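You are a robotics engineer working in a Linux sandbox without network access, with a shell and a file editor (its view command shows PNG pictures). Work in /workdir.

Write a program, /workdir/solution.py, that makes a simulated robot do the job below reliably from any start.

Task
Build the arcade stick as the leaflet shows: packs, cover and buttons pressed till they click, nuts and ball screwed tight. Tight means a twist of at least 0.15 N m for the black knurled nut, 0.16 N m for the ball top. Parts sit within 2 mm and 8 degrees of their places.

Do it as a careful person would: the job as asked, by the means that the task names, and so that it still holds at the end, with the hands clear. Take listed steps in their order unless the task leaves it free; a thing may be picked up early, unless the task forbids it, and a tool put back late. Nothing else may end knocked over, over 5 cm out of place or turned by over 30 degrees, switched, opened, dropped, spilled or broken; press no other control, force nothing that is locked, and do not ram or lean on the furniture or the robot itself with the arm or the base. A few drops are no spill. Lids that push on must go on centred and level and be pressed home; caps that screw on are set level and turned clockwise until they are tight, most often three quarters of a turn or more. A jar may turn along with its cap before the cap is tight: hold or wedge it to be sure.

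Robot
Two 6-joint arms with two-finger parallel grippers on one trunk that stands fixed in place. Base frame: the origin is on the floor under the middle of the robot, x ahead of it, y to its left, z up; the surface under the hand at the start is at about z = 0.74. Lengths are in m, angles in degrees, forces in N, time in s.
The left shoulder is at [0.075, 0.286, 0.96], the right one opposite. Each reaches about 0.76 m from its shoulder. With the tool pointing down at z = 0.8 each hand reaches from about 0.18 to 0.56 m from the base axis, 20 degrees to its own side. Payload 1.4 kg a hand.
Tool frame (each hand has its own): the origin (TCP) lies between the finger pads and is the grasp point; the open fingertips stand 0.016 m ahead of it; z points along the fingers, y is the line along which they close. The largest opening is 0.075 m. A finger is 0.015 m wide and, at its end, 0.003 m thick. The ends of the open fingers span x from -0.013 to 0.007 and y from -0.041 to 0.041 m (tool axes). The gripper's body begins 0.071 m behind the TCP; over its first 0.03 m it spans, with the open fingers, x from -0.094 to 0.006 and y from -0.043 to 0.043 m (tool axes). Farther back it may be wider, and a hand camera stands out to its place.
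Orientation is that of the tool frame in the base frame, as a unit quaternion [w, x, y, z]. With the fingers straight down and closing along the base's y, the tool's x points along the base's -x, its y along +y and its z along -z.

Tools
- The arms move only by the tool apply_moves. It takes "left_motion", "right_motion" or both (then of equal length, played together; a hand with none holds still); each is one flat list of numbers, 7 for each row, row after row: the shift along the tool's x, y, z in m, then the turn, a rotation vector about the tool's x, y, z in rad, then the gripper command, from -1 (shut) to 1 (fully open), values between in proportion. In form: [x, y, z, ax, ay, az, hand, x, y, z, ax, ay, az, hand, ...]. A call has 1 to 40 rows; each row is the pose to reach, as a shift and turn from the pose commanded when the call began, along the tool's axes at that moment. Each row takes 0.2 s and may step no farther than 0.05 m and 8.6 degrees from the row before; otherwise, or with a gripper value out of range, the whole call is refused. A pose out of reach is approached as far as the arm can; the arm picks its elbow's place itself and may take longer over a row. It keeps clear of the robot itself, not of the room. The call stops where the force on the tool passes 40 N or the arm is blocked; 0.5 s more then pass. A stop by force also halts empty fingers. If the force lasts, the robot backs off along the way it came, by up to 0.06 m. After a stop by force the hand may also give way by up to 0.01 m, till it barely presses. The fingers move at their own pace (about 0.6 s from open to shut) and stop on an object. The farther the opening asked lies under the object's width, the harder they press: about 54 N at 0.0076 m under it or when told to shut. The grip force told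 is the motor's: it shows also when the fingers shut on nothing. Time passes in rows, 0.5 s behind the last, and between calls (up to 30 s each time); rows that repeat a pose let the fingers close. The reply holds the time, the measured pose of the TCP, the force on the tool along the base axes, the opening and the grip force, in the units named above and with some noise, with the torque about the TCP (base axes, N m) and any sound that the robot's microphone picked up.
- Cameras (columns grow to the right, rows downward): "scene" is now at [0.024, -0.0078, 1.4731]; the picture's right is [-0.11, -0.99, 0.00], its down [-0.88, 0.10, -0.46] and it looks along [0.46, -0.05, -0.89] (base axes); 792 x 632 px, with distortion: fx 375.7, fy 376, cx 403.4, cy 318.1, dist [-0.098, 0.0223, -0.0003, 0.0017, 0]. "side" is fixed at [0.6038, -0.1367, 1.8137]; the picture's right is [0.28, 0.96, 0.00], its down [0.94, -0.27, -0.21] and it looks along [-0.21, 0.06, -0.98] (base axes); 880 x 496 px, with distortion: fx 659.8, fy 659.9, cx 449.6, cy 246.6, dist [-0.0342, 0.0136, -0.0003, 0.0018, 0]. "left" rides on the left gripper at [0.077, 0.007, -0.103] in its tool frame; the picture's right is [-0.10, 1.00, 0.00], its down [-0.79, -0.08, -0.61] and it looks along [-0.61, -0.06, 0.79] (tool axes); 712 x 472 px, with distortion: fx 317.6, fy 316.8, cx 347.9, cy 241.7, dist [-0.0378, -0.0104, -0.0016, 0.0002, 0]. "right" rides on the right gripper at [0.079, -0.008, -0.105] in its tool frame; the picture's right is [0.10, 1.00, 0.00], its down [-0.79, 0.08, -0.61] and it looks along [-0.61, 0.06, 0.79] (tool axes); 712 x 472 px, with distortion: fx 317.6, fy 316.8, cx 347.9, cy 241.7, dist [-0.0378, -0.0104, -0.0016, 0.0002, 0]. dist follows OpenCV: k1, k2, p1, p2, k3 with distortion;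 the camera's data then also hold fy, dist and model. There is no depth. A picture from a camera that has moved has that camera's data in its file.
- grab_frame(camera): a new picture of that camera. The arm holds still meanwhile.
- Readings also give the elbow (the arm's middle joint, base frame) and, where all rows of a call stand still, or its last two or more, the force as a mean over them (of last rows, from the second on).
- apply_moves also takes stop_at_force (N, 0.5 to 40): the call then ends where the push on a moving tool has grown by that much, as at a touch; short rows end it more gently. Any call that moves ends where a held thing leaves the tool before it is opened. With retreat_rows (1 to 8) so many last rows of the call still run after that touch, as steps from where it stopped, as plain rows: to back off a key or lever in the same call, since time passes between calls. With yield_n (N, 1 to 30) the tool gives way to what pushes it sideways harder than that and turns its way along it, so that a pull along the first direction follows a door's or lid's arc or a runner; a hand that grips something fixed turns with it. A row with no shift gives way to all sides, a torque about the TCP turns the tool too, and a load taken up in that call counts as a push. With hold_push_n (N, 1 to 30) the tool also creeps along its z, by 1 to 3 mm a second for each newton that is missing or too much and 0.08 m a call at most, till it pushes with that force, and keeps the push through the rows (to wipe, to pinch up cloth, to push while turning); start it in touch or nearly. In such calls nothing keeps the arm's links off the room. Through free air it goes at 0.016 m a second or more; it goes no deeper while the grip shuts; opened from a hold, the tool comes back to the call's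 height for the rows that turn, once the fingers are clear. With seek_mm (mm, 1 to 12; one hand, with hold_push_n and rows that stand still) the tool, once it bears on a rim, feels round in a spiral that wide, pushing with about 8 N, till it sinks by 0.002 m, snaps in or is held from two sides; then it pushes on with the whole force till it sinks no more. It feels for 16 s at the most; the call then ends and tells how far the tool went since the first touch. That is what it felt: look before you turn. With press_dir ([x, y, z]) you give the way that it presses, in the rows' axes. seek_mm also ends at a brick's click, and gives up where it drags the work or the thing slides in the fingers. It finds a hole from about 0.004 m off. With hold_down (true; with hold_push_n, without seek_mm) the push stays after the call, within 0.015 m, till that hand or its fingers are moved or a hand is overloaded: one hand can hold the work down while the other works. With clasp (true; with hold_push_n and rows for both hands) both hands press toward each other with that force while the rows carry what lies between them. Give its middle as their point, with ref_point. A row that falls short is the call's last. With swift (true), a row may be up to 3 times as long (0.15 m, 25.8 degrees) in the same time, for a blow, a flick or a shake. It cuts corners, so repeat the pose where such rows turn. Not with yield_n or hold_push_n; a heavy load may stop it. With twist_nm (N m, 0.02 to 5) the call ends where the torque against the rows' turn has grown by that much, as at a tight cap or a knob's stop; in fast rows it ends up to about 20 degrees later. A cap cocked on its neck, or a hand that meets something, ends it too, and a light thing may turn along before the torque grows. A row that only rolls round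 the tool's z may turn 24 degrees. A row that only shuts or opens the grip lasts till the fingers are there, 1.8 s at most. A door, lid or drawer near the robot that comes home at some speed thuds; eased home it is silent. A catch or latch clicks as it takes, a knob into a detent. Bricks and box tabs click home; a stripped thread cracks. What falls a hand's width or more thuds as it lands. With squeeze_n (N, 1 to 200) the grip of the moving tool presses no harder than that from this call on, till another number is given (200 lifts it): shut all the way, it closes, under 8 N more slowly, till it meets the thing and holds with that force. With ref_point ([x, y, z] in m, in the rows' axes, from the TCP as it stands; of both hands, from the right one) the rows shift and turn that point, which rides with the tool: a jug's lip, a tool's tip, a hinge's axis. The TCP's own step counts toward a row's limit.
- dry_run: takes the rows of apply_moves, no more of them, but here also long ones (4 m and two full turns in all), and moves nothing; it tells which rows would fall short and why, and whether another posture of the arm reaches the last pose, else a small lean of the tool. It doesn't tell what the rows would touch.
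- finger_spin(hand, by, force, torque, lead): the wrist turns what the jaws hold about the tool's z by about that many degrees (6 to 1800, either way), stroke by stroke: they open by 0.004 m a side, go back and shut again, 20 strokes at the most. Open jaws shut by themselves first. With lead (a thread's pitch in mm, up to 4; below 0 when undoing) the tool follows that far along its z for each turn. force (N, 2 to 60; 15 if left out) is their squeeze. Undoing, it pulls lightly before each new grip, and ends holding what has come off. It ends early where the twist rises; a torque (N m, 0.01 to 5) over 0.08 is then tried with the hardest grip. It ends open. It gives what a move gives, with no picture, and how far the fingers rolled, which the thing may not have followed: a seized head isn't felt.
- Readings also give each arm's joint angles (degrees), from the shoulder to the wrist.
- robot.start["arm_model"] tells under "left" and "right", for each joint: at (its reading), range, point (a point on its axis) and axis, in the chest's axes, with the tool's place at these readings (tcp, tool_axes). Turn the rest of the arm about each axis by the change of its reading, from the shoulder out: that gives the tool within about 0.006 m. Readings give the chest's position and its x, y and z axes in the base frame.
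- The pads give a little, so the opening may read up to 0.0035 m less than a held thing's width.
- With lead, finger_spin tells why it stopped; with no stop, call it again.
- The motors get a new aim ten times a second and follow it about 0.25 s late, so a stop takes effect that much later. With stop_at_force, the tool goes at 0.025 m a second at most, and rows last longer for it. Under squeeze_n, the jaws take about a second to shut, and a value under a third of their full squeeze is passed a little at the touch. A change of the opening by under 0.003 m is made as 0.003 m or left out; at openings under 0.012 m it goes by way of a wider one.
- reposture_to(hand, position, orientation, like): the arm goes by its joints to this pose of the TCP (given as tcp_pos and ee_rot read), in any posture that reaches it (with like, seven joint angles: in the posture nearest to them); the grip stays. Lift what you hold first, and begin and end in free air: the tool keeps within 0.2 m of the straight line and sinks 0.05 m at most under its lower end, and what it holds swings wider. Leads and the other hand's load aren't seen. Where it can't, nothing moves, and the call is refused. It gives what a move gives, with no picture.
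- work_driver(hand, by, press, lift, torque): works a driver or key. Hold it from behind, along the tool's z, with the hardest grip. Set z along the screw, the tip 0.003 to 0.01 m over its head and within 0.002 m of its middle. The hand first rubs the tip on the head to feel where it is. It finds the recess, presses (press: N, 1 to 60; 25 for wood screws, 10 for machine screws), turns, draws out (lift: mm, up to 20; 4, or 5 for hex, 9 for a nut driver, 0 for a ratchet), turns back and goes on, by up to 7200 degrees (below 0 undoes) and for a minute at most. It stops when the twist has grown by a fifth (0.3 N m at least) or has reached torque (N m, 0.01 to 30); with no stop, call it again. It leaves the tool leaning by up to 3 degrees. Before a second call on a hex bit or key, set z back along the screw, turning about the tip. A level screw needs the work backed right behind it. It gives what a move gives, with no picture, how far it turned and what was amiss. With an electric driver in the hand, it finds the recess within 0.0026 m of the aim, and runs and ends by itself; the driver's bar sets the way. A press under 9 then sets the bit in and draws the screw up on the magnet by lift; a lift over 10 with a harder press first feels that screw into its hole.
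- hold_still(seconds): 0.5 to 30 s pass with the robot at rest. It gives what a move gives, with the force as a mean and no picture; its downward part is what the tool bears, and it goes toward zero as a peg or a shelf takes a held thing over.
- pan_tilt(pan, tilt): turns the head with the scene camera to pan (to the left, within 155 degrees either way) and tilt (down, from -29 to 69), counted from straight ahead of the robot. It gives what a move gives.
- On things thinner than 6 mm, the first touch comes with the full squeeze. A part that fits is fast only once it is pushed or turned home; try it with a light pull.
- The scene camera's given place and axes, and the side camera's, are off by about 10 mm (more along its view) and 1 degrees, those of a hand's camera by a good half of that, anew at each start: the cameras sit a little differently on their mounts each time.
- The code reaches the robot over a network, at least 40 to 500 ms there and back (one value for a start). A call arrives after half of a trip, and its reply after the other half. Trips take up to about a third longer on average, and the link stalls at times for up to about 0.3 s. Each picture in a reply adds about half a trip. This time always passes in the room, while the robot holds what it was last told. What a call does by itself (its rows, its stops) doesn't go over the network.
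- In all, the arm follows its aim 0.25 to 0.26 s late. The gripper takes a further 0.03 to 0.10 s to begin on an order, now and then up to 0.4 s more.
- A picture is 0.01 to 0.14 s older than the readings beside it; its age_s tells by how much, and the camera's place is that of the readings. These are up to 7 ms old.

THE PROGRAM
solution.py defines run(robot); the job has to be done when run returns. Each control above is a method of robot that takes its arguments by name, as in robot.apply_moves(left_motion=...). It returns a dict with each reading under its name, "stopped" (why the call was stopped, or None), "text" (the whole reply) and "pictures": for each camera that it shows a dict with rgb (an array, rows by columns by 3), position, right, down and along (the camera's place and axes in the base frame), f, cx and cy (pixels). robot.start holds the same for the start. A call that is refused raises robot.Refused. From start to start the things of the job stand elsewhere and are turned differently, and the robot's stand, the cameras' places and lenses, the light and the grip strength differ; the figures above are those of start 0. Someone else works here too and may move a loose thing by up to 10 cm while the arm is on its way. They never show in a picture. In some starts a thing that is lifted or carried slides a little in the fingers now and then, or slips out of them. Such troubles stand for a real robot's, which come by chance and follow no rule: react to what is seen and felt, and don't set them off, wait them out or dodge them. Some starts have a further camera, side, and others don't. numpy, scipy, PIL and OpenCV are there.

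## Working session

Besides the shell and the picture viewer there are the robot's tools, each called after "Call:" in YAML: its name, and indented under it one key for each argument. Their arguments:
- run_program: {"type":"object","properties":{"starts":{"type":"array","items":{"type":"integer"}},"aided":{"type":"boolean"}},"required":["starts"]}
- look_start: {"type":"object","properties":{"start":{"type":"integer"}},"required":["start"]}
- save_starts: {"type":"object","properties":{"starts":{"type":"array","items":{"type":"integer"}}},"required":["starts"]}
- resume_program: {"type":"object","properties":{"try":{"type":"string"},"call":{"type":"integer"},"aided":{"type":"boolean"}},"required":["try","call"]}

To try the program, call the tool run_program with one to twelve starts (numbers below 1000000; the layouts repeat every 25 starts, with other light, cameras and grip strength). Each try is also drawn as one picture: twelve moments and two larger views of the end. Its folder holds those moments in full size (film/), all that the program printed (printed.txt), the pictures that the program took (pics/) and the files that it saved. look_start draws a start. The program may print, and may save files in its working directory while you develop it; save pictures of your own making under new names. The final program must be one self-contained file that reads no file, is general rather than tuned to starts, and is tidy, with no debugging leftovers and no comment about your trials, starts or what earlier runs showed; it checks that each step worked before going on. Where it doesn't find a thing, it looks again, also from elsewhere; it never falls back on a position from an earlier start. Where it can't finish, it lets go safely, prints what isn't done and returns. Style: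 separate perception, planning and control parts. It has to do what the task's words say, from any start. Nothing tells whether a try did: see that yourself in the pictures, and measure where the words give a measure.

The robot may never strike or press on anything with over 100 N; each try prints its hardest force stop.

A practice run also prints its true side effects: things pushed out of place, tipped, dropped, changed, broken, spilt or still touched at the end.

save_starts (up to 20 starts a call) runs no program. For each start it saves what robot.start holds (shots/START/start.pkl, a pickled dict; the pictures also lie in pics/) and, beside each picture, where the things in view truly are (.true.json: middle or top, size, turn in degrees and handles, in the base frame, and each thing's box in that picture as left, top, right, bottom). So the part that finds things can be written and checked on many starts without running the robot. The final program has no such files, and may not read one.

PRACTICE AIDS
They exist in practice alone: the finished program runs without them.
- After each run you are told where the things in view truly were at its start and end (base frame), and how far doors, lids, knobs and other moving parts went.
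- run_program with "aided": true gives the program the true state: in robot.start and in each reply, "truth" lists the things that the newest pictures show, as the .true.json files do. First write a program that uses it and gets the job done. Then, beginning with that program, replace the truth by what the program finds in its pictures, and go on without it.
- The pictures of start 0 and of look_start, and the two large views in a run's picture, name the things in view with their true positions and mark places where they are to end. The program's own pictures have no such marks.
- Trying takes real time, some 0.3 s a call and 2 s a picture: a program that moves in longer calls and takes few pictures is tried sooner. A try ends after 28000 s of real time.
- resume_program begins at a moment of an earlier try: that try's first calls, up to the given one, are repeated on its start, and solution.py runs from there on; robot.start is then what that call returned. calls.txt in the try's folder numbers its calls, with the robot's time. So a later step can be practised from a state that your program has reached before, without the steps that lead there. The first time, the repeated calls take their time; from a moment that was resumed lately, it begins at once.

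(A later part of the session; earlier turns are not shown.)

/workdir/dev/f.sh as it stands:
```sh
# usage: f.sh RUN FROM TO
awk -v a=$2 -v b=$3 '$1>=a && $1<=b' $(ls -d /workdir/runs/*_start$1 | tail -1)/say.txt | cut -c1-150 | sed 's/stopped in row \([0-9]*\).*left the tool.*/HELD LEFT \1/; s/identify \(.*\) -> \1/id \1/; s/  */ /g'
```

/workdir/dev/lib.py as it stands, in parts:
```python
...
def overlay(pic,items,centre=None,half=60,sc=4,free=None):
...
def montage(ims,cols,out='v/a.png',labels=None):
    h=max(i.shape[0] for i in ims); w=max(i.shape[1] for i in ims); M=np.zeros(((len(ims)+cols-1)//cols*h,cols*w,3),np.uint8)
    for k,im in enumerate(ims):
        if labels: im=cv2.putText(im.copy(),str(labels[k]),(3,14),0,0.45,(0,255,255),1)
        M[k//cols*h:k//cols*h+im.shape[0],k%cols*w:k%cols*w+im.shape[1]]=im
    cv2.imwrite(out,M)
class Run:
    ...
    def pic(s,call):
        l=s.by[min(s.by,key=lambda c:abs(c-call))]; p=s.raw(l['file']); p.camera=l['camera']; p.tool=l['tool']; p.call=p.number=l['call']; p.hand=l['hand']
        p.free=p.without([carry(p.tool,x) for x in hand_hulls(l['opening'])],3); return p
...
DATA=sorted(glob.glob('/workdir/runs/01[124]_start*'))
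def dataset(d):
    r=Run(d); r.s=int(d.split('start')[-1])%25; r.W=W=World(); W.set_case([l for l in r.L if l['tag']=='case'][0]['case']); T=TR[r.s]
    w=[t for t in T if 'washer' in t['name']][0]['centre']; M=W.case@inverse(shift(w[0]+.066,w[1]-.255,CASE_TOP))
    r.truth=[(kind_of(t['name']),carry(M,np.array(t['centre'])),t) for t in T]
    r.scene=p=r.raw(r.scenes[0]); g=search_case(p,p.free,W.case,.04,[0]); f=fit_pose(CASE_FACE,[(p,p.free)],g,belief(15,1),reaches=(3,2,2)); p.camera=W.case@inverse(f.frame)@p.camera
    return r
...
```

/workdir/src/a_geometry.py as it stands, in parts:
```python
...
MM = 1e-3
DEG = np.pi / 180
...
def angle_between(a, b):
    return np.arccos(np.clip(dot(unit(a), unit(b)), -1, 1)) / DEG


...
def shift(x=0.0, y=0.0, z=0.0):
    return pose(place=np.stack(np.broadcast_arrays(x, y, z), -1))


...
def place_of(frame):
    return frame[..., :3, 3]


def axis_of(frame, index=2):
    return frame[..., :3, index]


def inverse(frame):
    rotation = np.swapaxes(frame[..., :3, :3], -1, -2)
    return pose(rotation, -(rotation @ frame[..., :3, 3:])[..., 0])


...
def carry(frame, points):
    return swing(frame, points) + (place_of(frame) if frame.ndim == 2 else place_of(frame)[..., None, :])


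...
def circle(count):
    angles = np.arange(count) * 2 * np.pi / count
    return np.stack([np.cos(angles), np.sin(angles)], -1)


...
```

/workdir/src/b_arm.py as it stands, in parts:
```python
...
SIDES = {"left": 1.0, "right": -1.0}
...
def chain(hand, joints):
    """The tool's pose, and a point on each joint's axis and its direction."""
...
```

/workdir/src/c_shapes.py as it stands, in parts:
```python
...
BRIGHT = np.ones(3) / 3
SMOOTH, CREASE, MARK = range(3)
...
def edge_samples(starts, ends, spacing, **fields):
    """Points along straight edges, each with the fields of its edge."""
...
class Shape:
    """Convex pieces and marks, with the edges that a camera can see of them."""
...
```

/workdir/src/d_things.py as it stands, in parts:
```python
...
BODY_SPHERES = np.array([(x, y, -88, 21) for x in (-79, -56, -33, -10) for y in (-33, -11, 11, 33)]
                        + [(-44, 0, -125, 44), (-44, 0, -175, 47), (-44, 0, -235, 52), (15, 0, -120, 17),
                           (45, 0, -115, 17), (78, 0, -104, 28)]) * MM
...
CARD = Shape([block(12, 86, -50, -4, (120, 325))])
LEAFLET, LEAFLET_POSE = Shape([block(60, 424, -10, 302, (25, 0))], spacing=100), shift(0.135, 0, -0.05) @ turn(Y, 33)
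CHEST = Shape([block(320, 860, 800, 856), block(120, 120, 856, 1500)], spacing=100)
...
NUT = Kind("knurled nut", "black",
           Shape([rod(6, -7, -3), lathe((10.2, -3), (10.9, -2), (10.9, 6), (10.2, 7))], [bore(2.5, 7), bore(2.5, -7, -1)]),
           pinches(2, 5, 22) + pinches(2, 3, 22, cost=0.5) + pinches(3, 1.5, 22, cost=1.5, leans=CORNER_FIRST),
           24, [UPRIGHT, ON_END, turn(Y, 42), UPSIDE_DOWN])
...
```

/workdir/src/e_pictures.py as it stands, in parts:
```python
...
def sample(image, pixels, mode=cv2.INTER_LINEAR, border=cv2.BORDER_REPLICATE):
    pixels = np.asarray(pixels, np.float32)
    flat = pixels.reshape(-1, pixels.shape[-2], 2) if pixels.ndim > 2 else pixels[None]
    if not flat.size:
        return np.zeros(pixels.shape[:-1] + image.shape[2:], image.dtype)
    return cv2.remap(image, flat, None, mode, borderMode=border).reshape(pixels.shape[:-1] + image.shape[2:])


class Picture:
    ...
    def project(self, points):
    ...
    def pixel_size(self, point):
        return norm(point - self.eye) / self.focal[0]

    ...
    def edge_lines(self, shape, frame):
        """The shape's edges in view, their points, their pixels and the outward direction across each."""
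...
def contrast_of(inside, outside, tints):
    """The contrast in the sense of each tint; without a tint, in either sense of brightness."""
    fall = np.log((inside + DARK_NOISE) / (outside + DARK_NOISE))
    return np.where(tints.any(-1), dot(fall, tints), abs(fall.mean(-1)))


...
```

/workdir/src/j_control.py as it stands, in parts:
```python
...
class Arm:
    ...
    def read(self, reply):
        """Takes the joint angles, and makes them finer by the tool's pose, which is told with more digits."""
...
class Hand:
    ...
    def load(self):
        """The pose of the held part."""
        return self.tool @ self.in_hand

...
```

View /workdir/v/a.png

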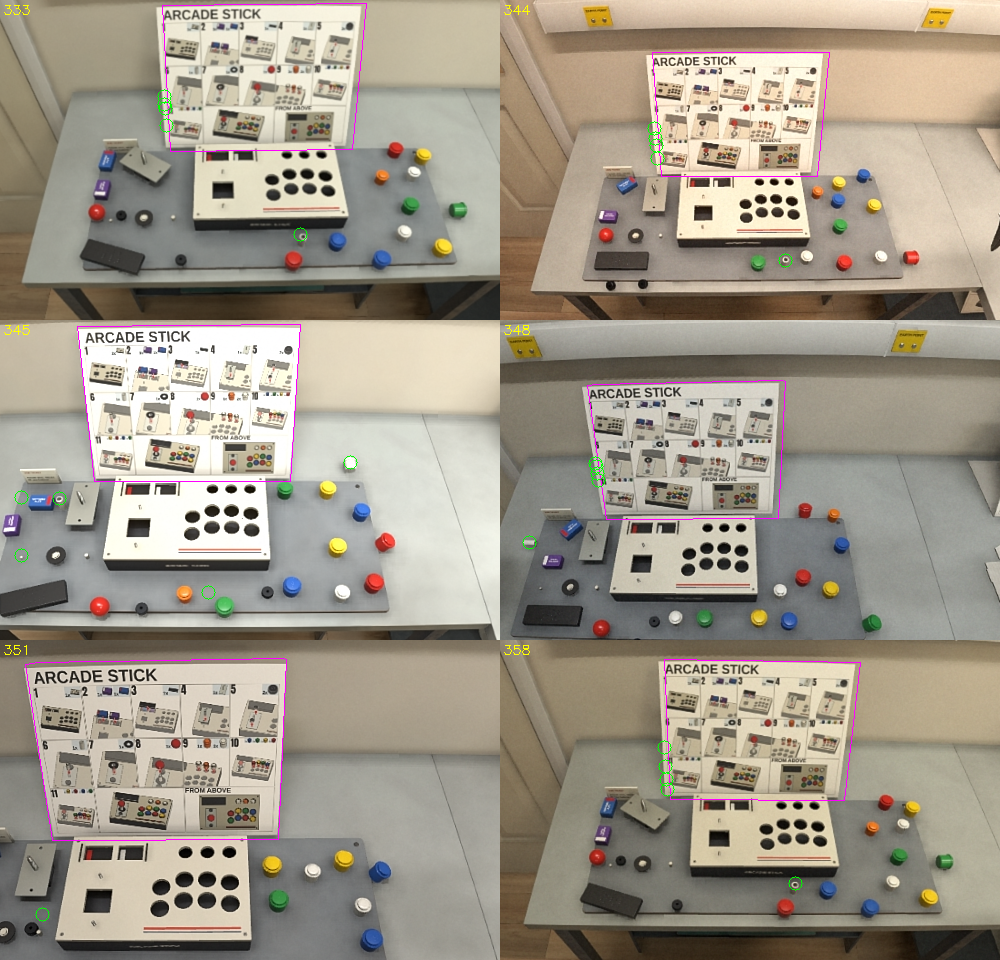

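```bash
cd /workdir && sed -i 's/block(60, 424, -10, 302, (25, 0))/block(60, 470, -10, 305, (25, 0))/' src/d_things.py; grep -n "ball top\|red button" runs/014_start358/say.txt | head -30 | cut -c1-150; bash dev/f.sh 361 359 385; bash dev/f.sh 358 100 130
```

```text
29:72 144s identify ball top -> red button views 1 score 1.73 tilt 40 slant 43 [3.89 2.61 2.36] [494.64 271.65 767.46]
251:381 947s identify red button -> red button views 1 score 1.61 tilt 0 slant 33 [-0.68  0.18  0.08] [ 373.91 -121.94  762.58]
377:537 1367s ===== 8 ball top cpu 82
378:540 1374s identify red button -> red button views 1 score 1.95 tilt 0 slant 46 [-2.    0.69  0.05] [ 648.95 -385.31  762.55]
379:542 1379s identify red button -> red button views 2 score 1.78 tilt 1 slant 13 [ 1.51 -0.01 -1.46] [ 650.46 -385.32  761.09]
381:584 1446s MISHAP no ball top was found
382:586 1449s ===== 8 ball top cpu 87
384:591 1458s identify ball top -> ball top views 1 score 1.62 tilt 2 slant 25 [ 1.15  2.31 -1.71] [491.56 271.23 763.39]
386:593 1461s identify ball top -> ball top views 2 score 1.67 tilt 0 slant 35 [-0.61 -0.6   1.8 ] [490.95 270.64 765.19]
388:593 1461s take ball top left cost 1.1 lean 23 width 0.035 skew 0
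389:595 1464s identify ball top -> ball top views 3 score 1.52 tilt 3 slant 50 [-0.1   0.25  0.09] [490.85 270.88 765.28]
393:599 1472s held ball top evidence 0.65 (0.65) support 0.68 36 [-0.18  0.03  1.27 -0.01 -0.   -0.  ]
396:605 1486s held ball top evidence 0.43 (0.43) support 0.43 35 [-0.23  0.06  0.31  0.   -0.   -0.  ]
430:645 1674s ===== 8 ball top cpu 91
450:671 1759s seated ball top evidence 0.66 support 0.69 48 [-0.13  0.09  0.48  0.06 -0.01  0.01]
451:671 1759s SEATED ball top
453:671 1759s   done ball top fast True
469:690 1799s identify red button -> red button views 1 score 1.81 tilt 0 slant 43 [-0.49  0.64  0.1 ] [ 373.84 -122.48  762.6 ]
481:702 1825s identify red button -> red button views 1 score 1.88 tilt 1 slant 48 [-1.03  2.38  0.92] [ 648.61 -383.57  763.42]
831:1175 2759s ===== 12 red button cpu 190
832:1177 2761s identify red button -> red button views 1 score 1.73 tilt 0 slant 25 [ 0.52 -0.98 -0.07] [ 374.36 -123.46  762.53]
833:1180 2771s identify red button -> red button views 2 score 1.58 tilt 0 slant 33 [-0.12  0.29 -0.32] [ 374.25 -123.18  762.21]
834:1181 2779s take red button right cost 0.1 lean 7 width 0.033 skew 0
835:1183 2782s identify red button -> red button views 3 score 1.60 tilt 0 slant 22 [-0.01 -0.06  0.05] [ 374.23 -123.24  762.26]
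836:1183 2782s take red button right cost 1.1 lean 7 width 0.033 skew 0
837:1185 2786s identify red button -> red button views 3 score 1.69 tilt 0 slant 23 [-0.28  0.36  0.3 ] [ 373.95 -122.88  762.55]
838:1185 2786s take red button right cost 1.1 lean 7 width 0.033 skew 0
839:1187 2790s identify red button -> red button views 3 score 1.66 tilt 0 slant 23 [ 0.13 -0.1   0.12] [ 374.08 -122.98  762.67]
840:1187 2790s take red button right cost 1.1 lean 7 width 0.033 skew 0
841:1189 2793s identify red button -> red button views 3 score 1.71 tilt 0 slant 23 [-0.12 -0.01 -0.21] [ 373.96 -122.99  762.46]
361 891s seated dust washer evidence 0.96 support 0.69 65 [-0.36 0.36 1.17 0.07 -0.49 0.01]
361 891s SEATED dust washer
361 891s truth [([0.421, 0.153, 0.802], 141.0, 0)]
361 891s done dust washer fast False
361 891s ===== 8 ball top cpu 49
363 895s id ball top views 1 score 1.60 tilt 1 slant 49 [ 3.45 -3.52 -4.89] [686.02 355.81 752.21]
363 895s bore False -0.00 shown 1000 turned 0 tilt 0 [ 0.14 -0.09 -0.14]
365 898s id ball top views 2 score 1.44 tilt 1 slant 48 [-5.26 3.49 4.71] [680.75 359.31 756.92]
365 898s bore False 0.03 shown 1003 turned 0 tilt 0 [ 4.8 2.07 -4.73]
365 898s MISHAP no hand can take the ball top
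367 901s ===== 8 ball top cpu 50
369 902s id ball top views 1 score 1.53 tilt 2 slant 39 [ 2.22 -0.26 -3.6 ] [682.98 359.05 753.32]
369 902s bore False -0.00 shown 993 turned 0 tilt 0 [ 2.14 -0.29 -2.55]
371 905s id ball top views 2 score 1.55 tilt 0 slant 53 [ 1.34 -0.05 -0.42] [684.31 358.99 752.91]
371 905s bore False 0.03 shown 998 turned 0 tilt 0 [ 0.64 -0.39 -0.38]
371 905s MISHAP no hand can take the ball top
373 908s ===== 8 ball top cpu 51
375 909s id ball top views 1 score 1.62 tilt 1 slant 50 [ 1.92 -2.15 0.01] [686.24 356.85 752.92]
375 909s bore False -0.00 shown 997 turned 0 tilt 0 [ 0.11 -0.08 -0.11]
377 912s id ball top views 2 score 1.50 tilt 3 slant 48 [-4.39 3.18 3.79] [681.85 360.02 756.7 ]
377 912s bore False 0.04 shown 1001 turned 0 tilt 0 [ 1.93 0.82 -3.24]
377 912s MISHAP no hand can take the ball top
379 915s ===== 8 ball top cpu 52
381 917s id ball top views 1 score 1.63 tilt 2 slant 45 [ 4.02 -3.05 -5.61] [685.86 356.97 751.1 ]
381 917s bore False -0.00 shown 998 turned 0 tilt 0 [ 0.38 -0.13 -0.46]
383 920s id ball top views 2 score 1.42 tilt 2 slant 54 [-6.5 2.44 6.15] [679.36 359.41 757.25]
383 920s bore False 0.00 shown 996 turned 0 tilt 0 [ 4.98 4.26 -5.21]
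383 920s MISHAP no hand can take the ball top
385 923s GAVE UP carry_out
385 923s ===== 9 white button cpu 53
102 210s done encoder fast True
102 210s ===== 2 bay cover cpu 21
106 218s id bay cover views 1 score 1.37 tilt 1 slant 23 [ 2.65 1.09 -1.48] [393.94 227.32 753.52]
106 218s id knurled nut views 1 score 1.66 tilt 0 slant 45 [ 1.06 -0.35 0.04] [487.42 219.89 755.04]
108 222s id bay cover views 2 score 1.00 tilt 0 slant 35 [-1.19 -0.45 1.75] [392.75 226.87 755.26]
108 222s id dust washer views 1 score 1.35 tilt 0 slant 46 [ 5.15 -0.48 0.11] [479.91 171.6 757.81]
108 222s take bay cover left cost 6.8 lean 30 width 0.042 skew 0
110 227s id bay cover views 3 score 0.72 tilt 0 slant 3 [-0.05 0.07 -0.08] [392.7 226.94 755.18]
111 232s at grasp [ 3.73 -1.55 -0.3 -0.37 -0.34 -0.41]
112 235s at grasp [ 3.32 -1.85 0.11 -0.39 -0.28 -0.27]
113 238s at grasp [ 4.32 -1.26 0.21 -0.3 -0.25 -0.16]
114 240s gripped 0.0409 56.9 0.042
116 241s held bay cover evidence 0.83 (0.83) support 0.87 54 [ 0.93 0.69 -0.83 -0.46 -0.71 0.87]
116 241s hover cost 5.7 lean 32
118 245s held bay cover evidence 0.81 (0.81) support 0.85 54 [ 0.16 0.02 -0.03 -0.19 -0.61 -0.12]
119 250s lowered to 6.0 [ 1.8 -5.05 8.79 -0.14 -0.44 -0.34] [4.8, -1.0, 0.5]
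120 256s lowered to -2.0 [ 2.28 -3.58 6.69 -0.87 -0.64 -0.56] [2.5, -0.1, 3.0]
121 257s hover cost 5.7 lean 33
123 258s held bay cover evidence 0.84 (0.84) support 0.88 54 [-0.22 -0.06 0.21 -0.04 0.48 -0.17]
124 264s lowered to 6.0 [ 1.4 -2.75 5.86 -0.02 -0.48 -0.4 ] [2.8, -0.9, 1.3]
125 269s lowered to -2.0 [ 3.88 -4.17 5.77 -0.71 -1.17 -0.42] [5.7, -0.6, 2.1]
126 270s hover cost 5.7 lean 32
128 272s held bay cover evidence 0.86 (0.86) support 0.91 54 [ 0.04 0.01 -0. -0.18 -0.34 -0.17]
129 277s lowered to 6.0 [ 1.83 -3.01 7.96 -0.18 -0.3 -0.37] [-1.4, -0.2, -0.4]
130 283s lowered to -2.0 [ 2.05 -3.54 5.33 -0.54 -0.53 -0.66] [-0.7, 1.2, 2.4]
```

```bash
cd /workdir && cat dev/t_plan.py; cat dev/p2.sh; cat dev/t_fits.py; cat dev/t_why.py; cat dev/t_id.py
```

```text
exec(open('dev/lib.py').read()); exec(open('src/i_planning.py').read())
IDS=sum([pickle.load(open('dev/id%d.pkl'%i,'rb')) for i in (0,1)],[])
def truth_world(s,rng):
    T=TR[s]; w=[t for t in T if 'washer' in t['name']][0]['centre']; W=World(); W.set_case(shift(w[0]+.065,w[1]-.255,CASE_TOP))
    for t in T:
        k=kind_of(t['name']); yaw=t['yaw']+{BATTERY:180,ENCODER:180,LEVER:90}.get(k,0); fr=turn(Z,yaw); c=np.array(t['centre'])
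        if t['tilt']>70 or k is BALL: fr=turn(Z,rng.uniform(0,360))@turn(Y,t['tilt'])
        elif t['tilt']>3:
            l=W.on_bench(c); d=np.r_[l[:2]-MAT_AREA[0],MAT_AREA[1]-l[:2]]; out=np.array([-X,-Y,X,Y])[d.argmin()]; fr=turn(np.cross(Z,out),t['tilt'])@fr
        for o in IDS:
            if o['s']==s and o['centre']==t['centre'] and o['ok'] and o['kind']==k.name and not (k is BALL and t['tilt']<50): fr=W.case@o['frame']; c=place_of(fr)
        W.parts.append(Part(k,pose(fr[:3,:3],c)))
    return W
if __name__=='__main__':
  for s in (list(range(25)) if len(sys.argv)<4 else list(map(int,sys.argv[3:])))[int(sys.argv[1])::int(sys.argv[2])]:
    rng=np.random.default_rng(s); W=truth_world(s,rng); PL={h:Planner(W,Calibration(h,shift(.078,0,-.104))) for h in SIDES}; t0=time.time(); out=[]
    for p in PL.values(): p.calibration.terms[6:]=0; p.calibration.terms[18]=rng.normal()*.012
    for st in LEAFLET_STEPS:
        ps=[p for p in W.parts if p.kind is st.kind and p.state=='loose']
        if not ps: W.parts.append(Part(st.kind,W.case@st.seat,'mounted')); continue
        p=ps[0]; txt=st.kind.name.split()[-1 if st.kind in (NUT,SLEEVE,WASHER,COVER) else 0][:3]+':'; plain=True
        if min(pl.viewpoint(place_of(p.frame),PARKED,.17,28,but=p).cost for pl in PL.values())>6: txt+='BADVIEW '; plain=False
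        for n in range(6):
            R=Route(W,PL,p,st); g=R.grasp()
            if g is not None and (g.skew or g.opening-g.width<.009): txt+='tight%d '%g.skew; plain=False; p.frame=about(place_of(p.frame),turn(Z,g.skew))@p.frame
            if g is None: txt+='NOGRASP(seat %s)'%[round(float(c.min()),1) for c in R.seat_costs.values()]; plain=False; break
            G=inverse(p.frame)@g.tool; d=seat=R.to_seat(g.hand,G,g.width)
            if seat.cost>REGRASP_COST: d=min(seat,R.to_station(g.hand,G,g.width),key=cost_of)
            if not np.isfinite(d.cost): txt+='NODEST'; plain=False; break
            a,b=angle_between(axis_of(g.tool),-Z),angle_between(axis_of(d.tool),-Z); txt+=f"{g.hand[0].upper()}{a:.0f}>{b:.0f} "; plain&=n==0 and max(a,b)<25
            p.frame=d.tool@inverse(G)
            if d is seat:
                if st.kind is COVER: txt+='off%.0f tilt%.0f '%(G[0,3]/MM,angle_between(axis_of(p.frame),Z)); plain=False
                break
            p.frame=moved(p.frame,-1.5*MM*Z)
        if st.kind is BALL and g is not None:
            c=PL[g.hand].showing_pose(inverse(G),PARKED,hand_spheres(.035)); o=[h for h in SIDES if h!=g.hand][0]; W.raised_hands[g.hand]=c.tool; p.state='held'; fr=c.tool@inverse(G)
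            v=PL[o].viewpoint(place_of(fr),PARKED,.2,20,-axis_of(fr)); W.raised_hands.clear(); txt+='show z%.2f %.0f '%(c.tool[2,3],angle_between(place_of(v.tool@shift(.078,0,-.104))-place_of(fr),-axis_of(fr))); plain=False
        p.frame=W.case@st.seat; p.state='mounted'
        if isinstance(st.fastening,Thread):
            c=min((pl.best_stroke(p,st.fastening) for pl in PL.values()),key=cost_of); txt+='['+c.hand[0]+('%d@%.0f]'%((len(c.tool)-1)*5,angle_between(axis_of(c.tool[0]),-Z)) if c.tool is not None else 'NONE]'); plain&=c.tool is not None and len(c.tool)>40
        if isinstance(st.fastening,Snap) and not st.fastening.while_held:
            c=min((pl.pressing_pose(p,PARKED) for pl in PL.values()),key=cost_of); a=angle_between(axis_of(c.tool),-Z); txt+='p%.0f'%a+('' if np.isfinite(c.cost) else 'NONE'); plain&=a<25 and np.isfinite(c.cost)
        if not plain and (len(sys.argv)>3 or 'NO' in txt or 'tight' in txt or 'BAD' in txt or txt.count('>')>2): out.append(txt)
    print(s,'%.0fs'%(time.time()-t0),' '.join(out),flush=True)
export OMP_NUM_THREADS=1 OPENBLAS_NUM_THREADS=1; s=$1; shift; (python3 $s 0 2 "$@" > /tmp/o0 2>&1 & python3 $s 1 2 "$@" > /tmp/o1 2>&1; wait); sort -s -n -k1,1 /tmp/o0 /tmp/o1
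exec(open('/workdir/dev/lib.py').read())
# list identify results near true parts: score, error
for d in sorted(glob.glob('/workdir/runs/'+sys.argv[1]+'*')):
    r=Run(d); M=to_mine(r); out=[]
    for l in r.L:
        if l['call']>MOVED.get(d[-3:],1e9): break
        if l['tag']=='fit' and sys.argv[2] in l['kind']:
            k=KINDS[l['kind']]; T=[t for t in r.truths.get(l['number'],[]) if kind_of(t['name']) is k and norm(np.array(t['centre'])-place_of(l['before']))<.035]
            if T:
                e=norm(carry(M,np.array(T[0]['centre']))-place_of(l['frame']))/MM; te=abs(angle_between(axis_of(l['frame']),Z)-T[0]['tilt'])
                if len(sys.argv)<4 or l['score']<float(sys.argv[3]) or e>4 or te>8 and k is not BALL: out.append('%d:%s%.2f/%d e%.0f t%.0f'%(l['number'],l['kind'][:2]+' ' if len(sys.argv)>3 else '',l['score'],l['views'],e,te))
    print(d[-3:],'  '.join(out[:14]))
__name__='x'; exec(open('dev/t_plan.py').read())
for s,k in ((9,NUT),(10,NUT),(11,NUT),(23,NUT),(14,BUTTONS['blue']),(11,BALL),(21,SLEEVE)):
    rng=np.random.default_rng(s); W=truth_world(s,rng); PL={h:Planner(W,Calibration(h,shift(.078,0,-.104))) for h in SIDES}
    for p in PL.values(): p.calibration.terms[6:]=0
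    for p in [p for p in W.parts if p.kind is k]:
        near=sorted(((round(norm(place_of(q.frame)-place_of(p.frame))/MM),q.kind.name) for q in W.parts if q is not p))[:2]
        print(s,k.name,place_of(p.frame)/MM,'axis',axis_of(p.frame),'bench',W.on_bench(place_of(p.frame))/MM,near)
        tools=((p.frame@k.spins)[:,None]@k.grasps).reshape(-1,4,4); tools=tools[axis_of(tools)[:,2]<-.45]
        for h,pl in PL.items():
            q=pl.calibration.joints(tools,False); a=np.isfinite(strain(q))&np.isfinite(strain(pl.calibration.joints(moved(tools,HOVER*Z),False))); b=np.isfinite(pl.reach_costs(tools))&np.isfinite(pl.reach_costs(moved(tools,HOVER*Z)))
            room=room_for(tools,hand_spheres(k.widths[0]+.01),W.obstacles(h,p))[0]
            if b.any(): t=tools[b][room[b].argmax()]; sp=hand_spheres(k.widths[0]+.01); print('      ',[( [n for n,v in list(globals().items()) if v is o.shape] or 'part',(room_for(t[None],sp,[o])[0][0]/MM).round(1)) for o in W.obstacles(h,p) if room_for(t[None],sp,[o])[0][0]<.004],'lean %.0f'%angle_between(axis_of(t),-Z))
            print('   ',h,len(tools),'reach',a.sum(),'trunk',b.sum(),'room',(room>0).sum(),'both',((room>0)&b).sum(),'best room',(room[b].max()/MM).round(1) if b.any() else None,'trunk room',(pl.trunk_room(q[a&(room>0)]).max()/MM).round(1) if (a&(room>0)).any() else None)
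exec(open('dev/lib.py').read())
OUT=[]
for d in DATA[int(sys.argv[1])::int(sys.argv[2])]:
    r=dataset(d); W=r.W; rng=np.random.default_rng(r.s); prev=None
    for l in r.L:
        if l['tag']!='target': continue
        k=KINDS[{'nut':'knurled nut','sleeve':'shaft sleeve'}.get(l['kind'],l['kind'])]; c=place_of(l['frame']); dd,kk,t=min(((norm(cc-c),kk,t) for kk,cc,t in r.truth if kk is k),key=lambda x:x[0]); real=dd<.005
        if not real or t['tilt']<4: continue
        p=r.pic(l['number']); NOTES.clear()
        if prev is None or norm(prev[0]-c)>1e-6: prev=(c,Part(k,pose(place=c+np.r_[rng.uniform(-.004,.004,2),0])))
        part=prev[1]; W.parts=[part]; ok=identify(Overview(W,p),part)
        OUT.append(dict(s=r.s,name=t['name'],centre=t['centre'],kind=part.kind.name,frame=inverse(W.case)@part.frame,ok=ok,views=len(part.views),tilt=angle_between(axis_of(part.frame),Z),ttilt=t['tilt'],err=(place_of(part.frame)-c)/MM,score=part.support,call=l['number']))
        o=OUT[-1]
        if not ok or part.kind is not k or len(part.views)>1 and (norm(o['err'])>4 or min(abs(o['tilt']-t['tilt']),abs(180-o['tilt']-t['tilt']))>8): print(r.s,l['number'],k.name,part.kind.name,ok,o['views'],'%.0f/%d'%(o['tilt'],t['tilt']),o['err'],'%.2f'%o['score'])
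pickle.dump(OUT,open('dev/id%s.pkl'%sys.argv[1],'wb'))
```

```bash
cd /workdir && python3 dev/t_why.py; bash dev/p2.sh dev/t_plan.py
```

```text
9 knurled nut [234. -97. 755.] axis [0. 0. 1.] bench [-166. -107.  -43.] [(56, 'shaft sleeve'), (99, 'white button')]
       [] lean 23
    left 1344 reach 606 trunk 196 room 639 both 40 best room 5.5 trunk room 12.1
       [] lean 23
    right 1344 reach 622 trunk 274 room 736 both 70 best room 5.5 trunk room 20.0
9 knurled nut [538.49 265.13 749.  ] axis [ 0.99 -0.1  -0.06] bench [138.49 255.13 -49.  ] [(107, 'lever unit'), (115, 'battery pack')]
       [(['TABLE'], np.float64(-5.5)), (['LEAFLET'], np.float64(-4.8))] lean 36
    left 762 reach 198 trunk 198 room 0 both 0 best room -5.5 trunk room None
       [(['MAT'], np.float64(-7.3)), (['TABLE'], np.float64(-9.5)), (['CASE_BODY'], np.float64(-14.2)), (['LEAFLET'], np.float64(-21.6)), ('part', np.float64(-22.0))] lean 60
    right 762 reach 15 trunk 15 room 0 both 0 best room -22.0 trunk room None
10 knurled nut [232. -72. 755.] axis [0. 0. 1.] bench [-168.  -32.  -43.] [(85, 'blue button'), (110, 'knurled nut')]
       [] lean 23
    left 1344 reach 635 trunk 218 room 651 both 43 best room 5.5 trunk room 17.6
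       [] lean 23
    right 1344 reach 638 trunk 268 room 710 both 53 best room 5.5 trunk room 17.6
10 knurled nut [212.01  36.11 749.2 ] axis [-0.61  0.27  0.74] bench [-187.99   76.11  -48.8 ] [(110, 'knurled nut'), (193, 'shaft sleeve')]
       [(['MAT'], np.float64(-2.5)), (['TABLE'], np.float64(2.2)), (['CASE_BODY'], np.float64(-16.5)), (['CASE_STUDS'], np.float64(-1.2))] lean 26
    left 1114 reach 356 trunk 34 room 178 both 0 best room -16.5 trunk room -14.1
       [(['MAT'], np.float64(-2.5)), (['TABLE'], np.float64(2.2)), (['CASE_BODY'], np.float64(-16.5)), (['CASE_STUDS'], np.float64(-1.2))] lean 26
    right 1114 reach 607 trunk 43 room 178 both 0 best room -16.5 trunk room -14.1
11 knurled nut [265.77 115.56 748.97] axis [-0.67 -0.06  0.74] bench [-184.23   55.56  -49.03] [(81, 'knurled nut'), (115, 'shaft sleeve')]
       [(['MAT'], np.float64(2.7))] lean 15
    left 1106 reach 347 trunk 109 room 184 both 10 best room 2.7 trunk room 16.6
       [(['MAT'], np.float64(3.9))] lean 15
    right 1106 reach 541 trunk 93 room 184 both 11 best room 3.9 trunk room 13.4
11 knurled nut [280. 195. 755.] axis [0. 0. 1.] bench [-170.  135.  -43.] [(48, 'shaft sleeve'), (81, 'knurled nut')]
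       [] lean 23
    left 1344 reach 583 trunk 463 room 747 both 209 best room 5.5 trunk room 20.0
       [] lean 23
    right 1344 reach 348 trunk 190 room 599 both 75 best room 5.5 trunk room 20.0
23 knurled nut [260. 170. 755.] axis [0. 0. 1.] bench [-140.   60.  -43.] [(46, 'white button'), (54, 'knurled nut')]
       [] lean 23
    left 1344 reach 573 trunk 388 room 500 both 67 best room 5.5 trunk room 20.0
       [] lean 23
    right 1344 reach 455 trunk 220 room 397 both 73 best room 5.5 trunk room 20.0
23 knurled nut [217. 202. 750.] axis [-0.72  0.    0.69] bench [-183.   92.  -48.] [(54, 'knurled nut'), (80, 'ball top')]
       [(['MAT'], np.float64(0.7)), (['CASE_BODY'], np.float64(-14.5)), (['CASE_STUDS'], np.float64(-13.2)), ('part', np.float64(0.2))] lean 22
    left 1080 reach 251 trunk 45 room 225 both 0 best room -14.5 trunk room -14.7
       [(['MAT'], np.float64(-4.1)), (['TABLE'], np.float64(1.0)), (['CASE_BODY'], np.float64(-29.6)), (['CASE_STUDS'], np.float64(-18.3)), ('part', np.float64(-9.3))] lean 33
    right 1080 reach 441 trunk 18 room 65 both 0 best room -29.6 trunk room -14.7
14 blue button [ 688.75 -418.98  758.74] axis [ 0.41 -0.03  0.91] bench [ 138.75 -328.98  -39.26] [(88, 'orange button'), (133, 'green button')]
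    left 796 reach 0 trunk 0 room 465 both 0 best room None trunk room None
       [('part', np.float64(2.7)), ('part', np.float64(3.6))] lean 44
    right 796 reach 30 trunk 30 room 465 both 2 best room 2.7 trunk room 20.0
11 ball top [687. 333. 757.] axis [0. 0. 1.] bench [237. 273. -41.] [(202, 'lever unit'), (245, 'battery pack')]
       [(['TABLE'], np.float64(-2.7)), (['LEAFLET'], np.float64(3.7))] lean 48
    left 1944 reach 253 trunk 253 room 33 both 0 best room -2.7 trunk room None
    right 1944 reach 0 trunk 0 room 33 both 0 best room None trunk room None
21 shaft sleeve [637.33 208.8  748.41] axis [ 1.    0.03 -0.03] bench [137.33 248.8  -49.59] [(104, 'lever unit'), (135, 'battery pack')]
       [(['MAT'], np.float64(2.8)), (['TABLE'], np.float64(-2.2)), (['CARD'], np.float64(-10.6)), (['LEAFLET'], np.float64(-10.1))] lean 26
    left 1572 reach 260 trunk 260 room 0 both 0 best room -10.6 trunk room None
    right 1572 reach 0 trunk 0 room 0 both 0 best room None trunk room None
0 15s 
1 4s 
2 9s 
3 7s 
4 9s 
5 4s 
6 9s 
7 4s 
8 6s 
9 10s nut:NOGRASP(seat [])[l230@8]
10 16s nut:tight-15 L24>22 L27>15 [l230@8] red:tight15 R5>5 R48>38 p0
11 12s bal:tight0 L42>42 show z0.87 11 [l235@0]
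12 9s 
13 11s 
14 9s 
15 10s 
16 5s 
17 6s 
18 9s 
19 5s 
20 7s 
21 7s sle:NOGRASP(seat []) red:NOGRASP(seat [])p0
22 5s 
23 12s 
24 12s 
```

```bash
cd /workdir && cat > /tmp/lf.py <<'E'
exec(open('/workdir/dev/lib.py').read())
def sides(w=212,top=300):
    a=np.array([[0,w,5],[0,-w,5]])*MM; b=a+[0,0,top*MM-0.01]
    return Shape([],[edge_samples(a,b,6*MM,outward=np.array([Y,-Y]),tint=BRIGHT,sort=MARK)])
out=[]
for d in DATA:
    r=dataset(d); p=r.scene; F=r.W.case@LEAFLET_POSE; S=sides()
    e,_,px,ac=p.edge_lines(S,F); res=[]
    for side in (1,-1):
        sc=[]
        dys=np.arange(-30,31,1.)
        for dy in dys:
            e,pts,px,ac=p.edge_lines(S,F@shift(y=dy*MM)); m=(e['point'][:,1]*side>0)&(e['point'][:,2]<.09)
            c=contrast_of(sample(p.light,px-ac),sample(p.light,px+ac),e['tint'])[m]; sc.append(np.median(c))
        res.append((dys[np.argmax(sc)],round(max(sc),2)))
    print(d[-3:],r.s,[(int(a),float(b)) for a,b in res],(place_of(r.W.case)[:2]/MM).round(),'%.1f'%(np.arctan2(r.W.case[1,0],r.W.case[0,0])/DEG))
E
python3 /tmp/lf.py | sort -n -k2,2
```

```text
325 0 [(-1, 0.84), (0, 0.55)] [401. -92.] 0.5
350 0 [(-1, 0.89), (0, 0.57)] [398. -81.] 0.7
351 1 [(0, 0.66), (1, 0.76)] [396. 109.] 0.5
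327 2 [(0, 0.71), (1, 0.75)] [501. 104.] 0.0
352 2 [(0, 0.77), (1, 0.63)] [509. 115.] 0.2
328 3 [(-1, 0.91), (0, 0.55)] [507. -87.] 0.0
353 3 [(-1, 0.98), (1, 0.57)] [502. -88.] -0.1
329 4 [(-1, 0.94), (0, 0.48)] [496. -89.] -0.2
354 4 [(-1, 1.06), (1, 0.55)] [492. -93.] -0.7
330 5 [(0, 0.8), (1, 0.51)] [390.  59.] -0.3
355 5 [(0, 0.73), (1, 0.65)] [417.  62.] 0.2
331 6 [(-1, 0.67), (0, 0.48)] [379.  10.] 0.7
356 6 [(0, 0.69), (1, 0.52)] [413.  31.] 0.1
332 7 [(-1, 0.75), (0, 0.57)] [553. -49.] 0.2
357 7 [(-1, 0.82), (0, 0.57)] [558. -58.] -0.1
333 8 [(13, 0.88), (14, 0.5)] [554. -90.] 0.8
358 8 [(13, 0.91), (14, 0.54)] [546. -83.] -0.0
334 9 [(-1, 0.93), (0, 0.52)] [393.   4.] 0.3
359 9 [(-1, 0.73), (1, 0.54)] [405.  15.] 0.1
335 10 [(0, 0.92), (3, 0.57)] [423. -25.] 0.1
360 10 [(0, 0.69), (2, 0.49)] [391. -47.] -0.0
336 11 [(0, 0.89), (1, 0.63)] [455.  70.] 0.1
361 11 [(0, 0.73), (1, 0.62)] [450.  84.] 0.6
337 12 [(0, 0.97), (1, 0.6)] [487. -30.] 1.2
338 13 [(-1, 0.8), (0, 0.57)] [413.   3.] 1.0
339 14 [(-1, 0.9), (0, 0.47)] [559. -94.] 0.3
340 15 [(-1, 0.84), (1, 0.59)] [460.  -2.] -0.3
341 16 [(-1, 0.75), (1, 0.5)] [435. -34.] 0.1
342 17 [(-1, 0.89), (0, 0.55)] [ 439. -115.] 0.0
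343 18 [(0, 0.53), (1, 0.63)] [396. 111.] -0.8
344 19 [(14, 0.77), (16, 0.5)] [499. -44.] 0.5
345 20 [(0, 0.69), (1, 0.49)] [512.  67.] 0.1
346 21 [(-1, 1.02), (0, 0.63)] [489. -53.] -0.4
347 22 [(-1, 0.73), (0, 0.54)] [512. -21.] -0.2
348 23 [(10, 0.59), (13, 0.75)] [425.  81.] -0.5
349 24 [(0, 0.77), (1, 0.62)] [455.  81.] 0.7
```

```bash
cd /workdir && awk '/===== 4 /{p=1} /===== 6 /{p=0} p' runs/014_start360/say.txt | grep -vE "identify [^k]|bore|stroke" | cut -c1-130 | sed 's/identify \(.*\) -> \1/id/; s/  */ /g' | head -70; cat dev/t_dry4.py; python3 -c "
import pickle; d=pickle.load(open('dev/dry.pkl','rb')); print(type(d),len(d)); print(d[0] if isinstance(d,list) else list(d.items())[0])"
```

```text
135 239s ===== 4 knurled nut cpu 21
138 246s id views 1 score 0.92 tilt 46 slant 24 [1.47 1.34 1.13] [202.96 31.36 748.13]
141 255s id views 2 score 0.56 tilt 90 slant 33 [ 2.73 -12.05 2.82] [205.69 19.31 750.95]
141 255s id views 1 score 0.45 tilt 85 slant 32 [ 0.37 -3.4 2.4 ] [203.34 27.96 750.52]
144 263s id views 1 score 1.18 tilt 42 slant 39 [-0.48 -0.6 1.12] [202.48 30.76 749.24]
147 271s id views 2 score 0.91 tilt 42 slant 47 [ 0.01 -0.34 0.31] [202.5 30.42 749.55]
147 271s MISHAP no hand can take the knurled nut
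149 274s ===== 4 knurled nut cpu 25
151 277s identify knurled nut -> dust washer views 1 score 0.37 tilt 0 slant 30 [ -2.96 -25.02 -8.21] [426.09 226.6 749. ]
153 280s id views 1 score 0.42 tilt 42 slant 43 [-1.32 47.67 -0. ] [427.73 299.3 757.21]
156 287s id views 1 score 1.35 tilt 47 slant 23 [ 0.39 0.5 -0.49] [202.88 30.91 749.06]
159 295s id views 2 score 0.63 tilt 90 slant 32 [ 3.42 -11.41 1.84] [206.3 19.51 750.9 ]
159 295s id views 1 score 0.28 tilt 90 slant 31 [ 0.23 -1.08 1.83] [203.12 29.83 750.9 ]
162 304s id views 1 score 1.14 tilt 42 slant 40 [-0.44 0.24 0.17] [202.45 31.15 749.23]
164 307s id views 2 score 1.30 tilt 44 slant 39 [ 0.67 -1.17 1.54] [203.12 29.98 750.77]
165 319s take knurled nut left cost 13.2 lean 20 width 0.022 skew -30
167 323s id views 3 score 0.87 tilt 42 slant 8 [-1.77 0.15 -1.8 ] [201.35 30.13 748.98]
167 323s MISHAP no hand can take the knurled nut
169 326s ===== 4 knurled nut cpu 39
171 327s id views 1 score 0.76 tilt 42 slant 18 [ 0.86 -0.49 0.23] [202.21 29.65 749.21]
174 337s id views 1 score 0.91 tilt 44 slant 31 [2.4 0.51 2.2 ] [203.75 30.65 751.17]
177 345s id views 2 score 0.74 tilt 42 slant 39 [-0.84 0.36 -1.77] [202.91 31.01 749.41]
177 345s MISHAP no hand can take the knurled nut
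179 348s ===== 4 knurled nut cpu 42
182 355s id views 1 score 1.32 tilt 42 slant 23 [-0.66 0.08 -0.2 ] [202.25 31.08 749.21]
185 363s id views 2 score 0.74 tilt 93 slant 31 [ 8.7 -5.66 3.23] [210.95 25.42 752.43]
185 363s MISHAP no hand can take the knurled nut
187 367s GAVE UP carry_out
187 367s ===== 5 knurled nut cpu 43
190 374s id views 1 score 1.61 tilt 46 slant 21 [-7.58 5.21 -3.26] [203.37 30.63 749.18]
193 382s id views 2 score 0.49 tilt 0 slant 32 [ 1.24 -8.04 -2.14] [204.62 22.6 747.04]
193 382s id views 1 score 0.66 tilt 42 slant 27 [ 6.24 35.94 0.04] [209.61 66.57 749.21]
196 391s id views 1 score 1.20 tilt 42 slant 39 [-1.08 0.3 0.06] [202.3 30.93 749.24]
199 398s id views 2 score 0.86 tilt 42 slant 47 [ 0.26 -0.33 0.4 ] [202.56 30.59 749.64]
199 398s MISHAP no hand can take the knurled nut
201 402s ===== 5 knurled nut cpu 48
204 409s id views 1 score 1.58 tilt 46 slant 23 [ 0.2 0.33 -1.16] [202.76 30.92 748.47]
207 417s id views 2 score 0.69 tilt 90 slant 31 [ 8.69 -6.19 2.4 ] [211.45 24.73 750.87]
207 417s MISHAP no hand can take the knurled nut
209 420s ===== 5 knurled nut cpu 49
212 427s id views 1 score 1.83 tilt 45 slant 20 [-9.14 6.49 -1.68] [202.31 31.22 749.19]
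215 435s id views 2 score 0.62 tilt 90 slant 32 [ 4.7 -11.59 1.68] [207.01 19.63 750.87]
215 435s id views 1 score 0.33 tilt 90 slant 32 [ 0.43 -1.49 1.72] [202.74 29.73 750.91]
218 444s id views 1 score 1.05 tilt 45 slant 46 [ 1.18 -0.37 1.83] [203.49 30.85 751.02]
220 446s id views 2 score 0.60 tilt 45 slant 33 [ 0.13 -0.17 0.25] [203.62 30.68 751.27]
220 446s id views 1 score 0.90 tilt 28 slant 32 [ 0.77 3.11 -5.22] [204.26 33.96 745.79]
223 455s id views 2 score 0.97 tilt 42 slant 48 [-2.12 -3.47 3.5 ] [202.14 30.49 749.3 ]
223 455s MISHAP no hand can take the knurled nut
225 458s ===== 5 knurled nut cpu 55
228 465s id views 1 score 0.82 tilt 45 slant 24 [-0.11 0.65 0.26] [202.03 31.15 749.56]
231 474s id views 1 score 0.38 tilt 42 slant 32 [ 3.28 -6.62 -0.08] [205.42 23.87 749.21]
236 483s id views 1 score 1.88 tilt 3 slant 24 [ 0.07 -0.49 -0.34] [222.72 -78.88 754.66]
239 492s id views 2 score 0.58 tilt 0 slant 38 [-0.07 -0.17 0.42] [222.65 -79.05 755.08]
239 492s id views 1 score 0.69 tilt 3 slant 38 [ 0.08 -0.59 1.14] [222.8 -79.47 755.81]
242 502s id views 1 score 1.44 tilt 3 slant 39 [-0.36 0.63 -0.77] [222.36 -78.26 753.89]
245 511s id views 2 score 1.19 tilt 3 slant 39 [-0.05 -0.86 1.06] [222.31 -79.12 754.95]
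245 511s take knurled nut left cost 0.2 lean 3 width 0.022 skew 0
247 514s id views 3 score 1.01 tilt 0 slant 23 [-0.18 -0.05 0.05] [222.13 -79.17 755. ]
248 519s at grasp [ 0.56 -1.57 1.59 -0.39 -0.31 -0.08]
249 522s at grasp [ 1.25 0.26 2.04 -0.06 -0.1 0.04]
250 524s at grasp [ 0.76 -2.15 1. -0.51 -0.18 -0.05]
251 525s gripped 0.0204 53.9 0.022
253 527s held knurled nut evidence 0.83 (0.69) support 0.55 53 [-2.59 0.06 2.71 0.05 -8.65 0. ]
253 527s hover cost 0.1 lean 9
255 529s held knurled nut evidence 1.20 (1.20) support 0.68 53 [ 0.41 -0.09 -0.84 0.01 0.96 0. ]
256 534s lowered to 2.0 [ 2.23 -2.95 6.35 -0.28 -0.86 -0.15] [1.8, -3.8, 3.5]
258 539s pull 10.71946998613682 [-0.9, 1.5, -0.7]
259 540s hover cost 0.1 lean 8
261 544s held knurled nut evidence 1.17 (1.17) support 0.66 53 [ 0.24 -0.01 -0.34 -0. 1.16 0. ]
262 549s lowered to 2.0 [-0.42 -1.71 3.79 -0.27 0.09 -0.17] [0.3, -0.9, 1.6]
exec(open('dev/t_dry3.py').read().split("S0=")[0])
F=hand_spheres(.05)[:2*len(FINGER_SPHERES)]/MM
F=F[F[:,3]>0][::1]
PF=carry(T,F[:,:3]*MM)/MM
B0=np.array([(-75,30,-80,25),(-15,30,-80,25),(-44,0,-125,44),(-44,0,-175,40),(-44,0,-235,35),(30,0,-115,17),(80,0,-112,24)],float)
p0=np.r_[B0.ravel(),160,790,862,430,25,60,300,60,880,1040,10]
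def dist(p,detail=False):
    s=p[:-11].reshape(-1,4); s=np.vstack([s,s[:2]*[1,-1,1,1]]); c=p[-11:]; P=np.concatenate([carry(T,s[:,:3]*MM)/MM,PF],1); r=np.r_[s[:,3],F[:,3]]
    d=np.stack([boxd(P,np.array([-200,-c[3],c[1]]),np.array([c[0],c[3],c[2]]))-c[4],cyl(P,c[5:7],c[7],c[8],c[9])-c[10]],-1)-r[:,None]
    return d if detail else d.reshape(len(T),-1).min(1)
y=np.where(bad,-1,1)
def res(p,w): return np.r_[np.sqrt(2*np.logaddexp(0,-y*dist(p)/w)+1e-9),(p-p0)/15]
p=p0.copy()
for w in (6,3,1.5):
    p=least_squares(res,p,args=(w,),loss='soft_l1',max_nfev=25).x; d=dist(p); print(w,'missed bad',(bad&(d>0)).sum(),'false',(~bad&(d<0)).sum(),bad.sum(),np.sort(d[bad])[-8:])
print(p[:-11].reshape(-1,4),p[-11:]); D=dist(p,True)
import collections; print(collections.Counter(tuple(map(int,np.unravel_index(x.argmin(),x.shape))) for x in D[bad]))
<class 'list'> 1631
(array([-28.48601264,  24.10789984, 130.63889475,  29.55030435,
       100.19450471, -46.93694687]), array([[-0.93289084,  0.32778739, -0.14923175,  0.24118216],
       [ 0.31189106,  0.94245962,  0.12039036,  0.4678014 ],
       [ 0.18010734,  0.06576701, -0.9814459 ,  0.77590314],
       [ 0.        ,  0.        ,  0.        ,  1.        ]]), False, 0, 1)
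```

```bash
cd /workdir && awk '/===== 4 /{p=1} /===== 6 /{p=0} p' runs/014_start359/say.txt | grep -vE "identify [^k]|bore|stroke" | cut -c1-130 | sed 's/identify \(.*\) -> \1/id/; s/  */ /g' | tail -28; cat > /tmp/v.py <<'E'
exec(open('/workdir/dev/lib.py').read())
ims=[];lab=[]
for run,lo,hi in (('014_start359',140,215),('014_start360',115,170)):
    r=Run(run); n=0
    for l in r.L:
        if l['tag']=='fit' and l['kind']==NUT.name and lo<l['call']<hi and (place_of(l['frame'])[0]>.5 or place_of(l['frame'])[0]<.21) and n<4:
            ims.append(overlay(r.pic(l['number']),[(NUT.shape,l['frame'])],half=45,sc=3)); lab.append('%s %d %.2f t%.0f'%(run[-3:],l['number'],l['score'],angle_between(axis_of(l['frame']),Z))); n+=1
montage(ims,4,labels=lab)
E
python3 /tmp/v.py
```

```text
164 351s >> apply_moves None heard: snap
164 351s GAVE UP carry_out
164 351s ===== 5 knurled nut cpu 22
167 354s id views 1 score 1.82 tilt 93 slant 31 [-3.29 -4.16 4.2 ] [540.57 268.41 751.42]
169 357s id views 2 score 1.51 tilt 165 slant 24 [ 3.35 4.38 -5.85] [543.92 272.79 745.56]
169 357s MISHAP no hand can take the knurled nut
171 360s ===== 5 knurled nut cpu 23
173 361s id views 1 score 1.75 tilt 173 slant 22 [ 0.2 -2.15 0.81] [544.12 270.64 746.38]
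175 365s id views 2 score 1.17 tilt 95 slant 39 [-3.59 -0.99 4.69] [540.52 269.65 751.07]
175 365s take knurled nut left cost 23.4 lean 47 width 0.022 skew 0
177 372s id views 3 score 1.12 tilt 83 slant 61 [ 4.02 -0.19 -1.15] [544.54 269.46 749.92]
178 377s at grasp [ 1.16 -0.39 2.03 -0.04 -0.38 -0.01]
179 380s at grasp [ 1.09 -0.51 0.81 -0.02 -0.21 -0.05]
180 381s gripped 0.0207 57.8 0.022
182 382s held knurled nut evidence 0.95 (0.85) support 0.61 58 [ -2.15 -0.17 3.01 -0.04 -20.22 -0.04]
182 382s set down [455.59 288.7 778.28] cost 8.7 lean 19 tilt 42
188 393s id views 1 score 2.17 tilt 177 slant 25 [-0.13 -1.17 0. ] [454.66 291.03 755.3 ]
190 396s id views 2 score 2.37 tilt 180 slant 31 [-0.4 -0.13 -0.23] [454.26 290.91 755.07]
190 396s MISHAP no hand can take the knurled nut
192 406s ===== 5 knurled nut cpu 39
194 408s id views 1 score 2.50 tilt 178 slant 24 [0.36 0.21 0.72] [454.62 291.11 755.79]
196 411s id views 2 score 1.78 tilt 180 slant 33 [-0.02 0.15 -0.47] [454.59 291.26 755.32]
196 411s MISHAP no hand can take the knurled nut
198 420s ===== 5 knurled nut cpu 47
200 422s id views 1 score 2.16 tilt 177 slant 25 [-0.12 -0.28 -0.08] [454.47 290.98 755.24]
202 425s id views 2 score 2.19 tilt 179 slant 33 [-0.07 0.12 0.12] [454.4 291.1 755.36]
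202 425s MISHAP no hand can take the knurled nut
204 434s GAVE UP carry_out
```

View /workdir/v/a.png

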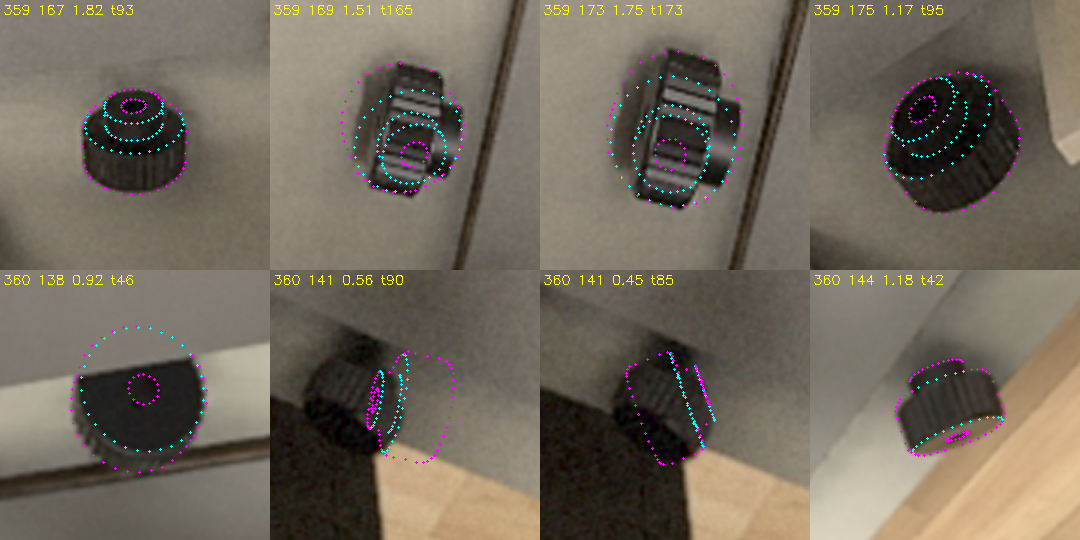

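```bash
cd /workdir && cat > /tmp/v.py <<'E'
exec(open('/workdir/dev/lib.py').read())
ims=[];lab=[]
for s in (351,353,357,360):
    r=Run('014_start%d'%s)
    bs=[l for l in r.L if l['tag']=='bore']
    for b in bs:
        l=r.by[b['number']]
        if place_of(b['frame'])[2]>.84:
            other=[h for h in SIDES if h!=l['hand']][0]
            q=[x for x in r.L if x['tag']=='play' and x['hand']==other and x['call']<l['call']][-1]['joints']
            hl=[x for x in r.looks if x['hand']==other and x['call']<l['call']][-1]
            T=hl['tool']@inverse(chain(other,hl['joints'])[0])@chain(other,q)[0]
            p=r.pic(b['number']); im=(255*(p.rgb/255.)**.55).astype(np.uint8)[...,::-1].copy()
            for sp in BODY_SPHERES:
                c=carry(T,sp[:3]); cv2.circle(im,tuple(p.project(c).round().astype(int).tolist()),int(sp[3]/p.pixel_size(c)),(0,255,255),1)
            ims.append(im); lab.append(s); break
montage(ims,2,labels=lab)
E
python3 /tmp/v.py
```

```text
(no output)
```

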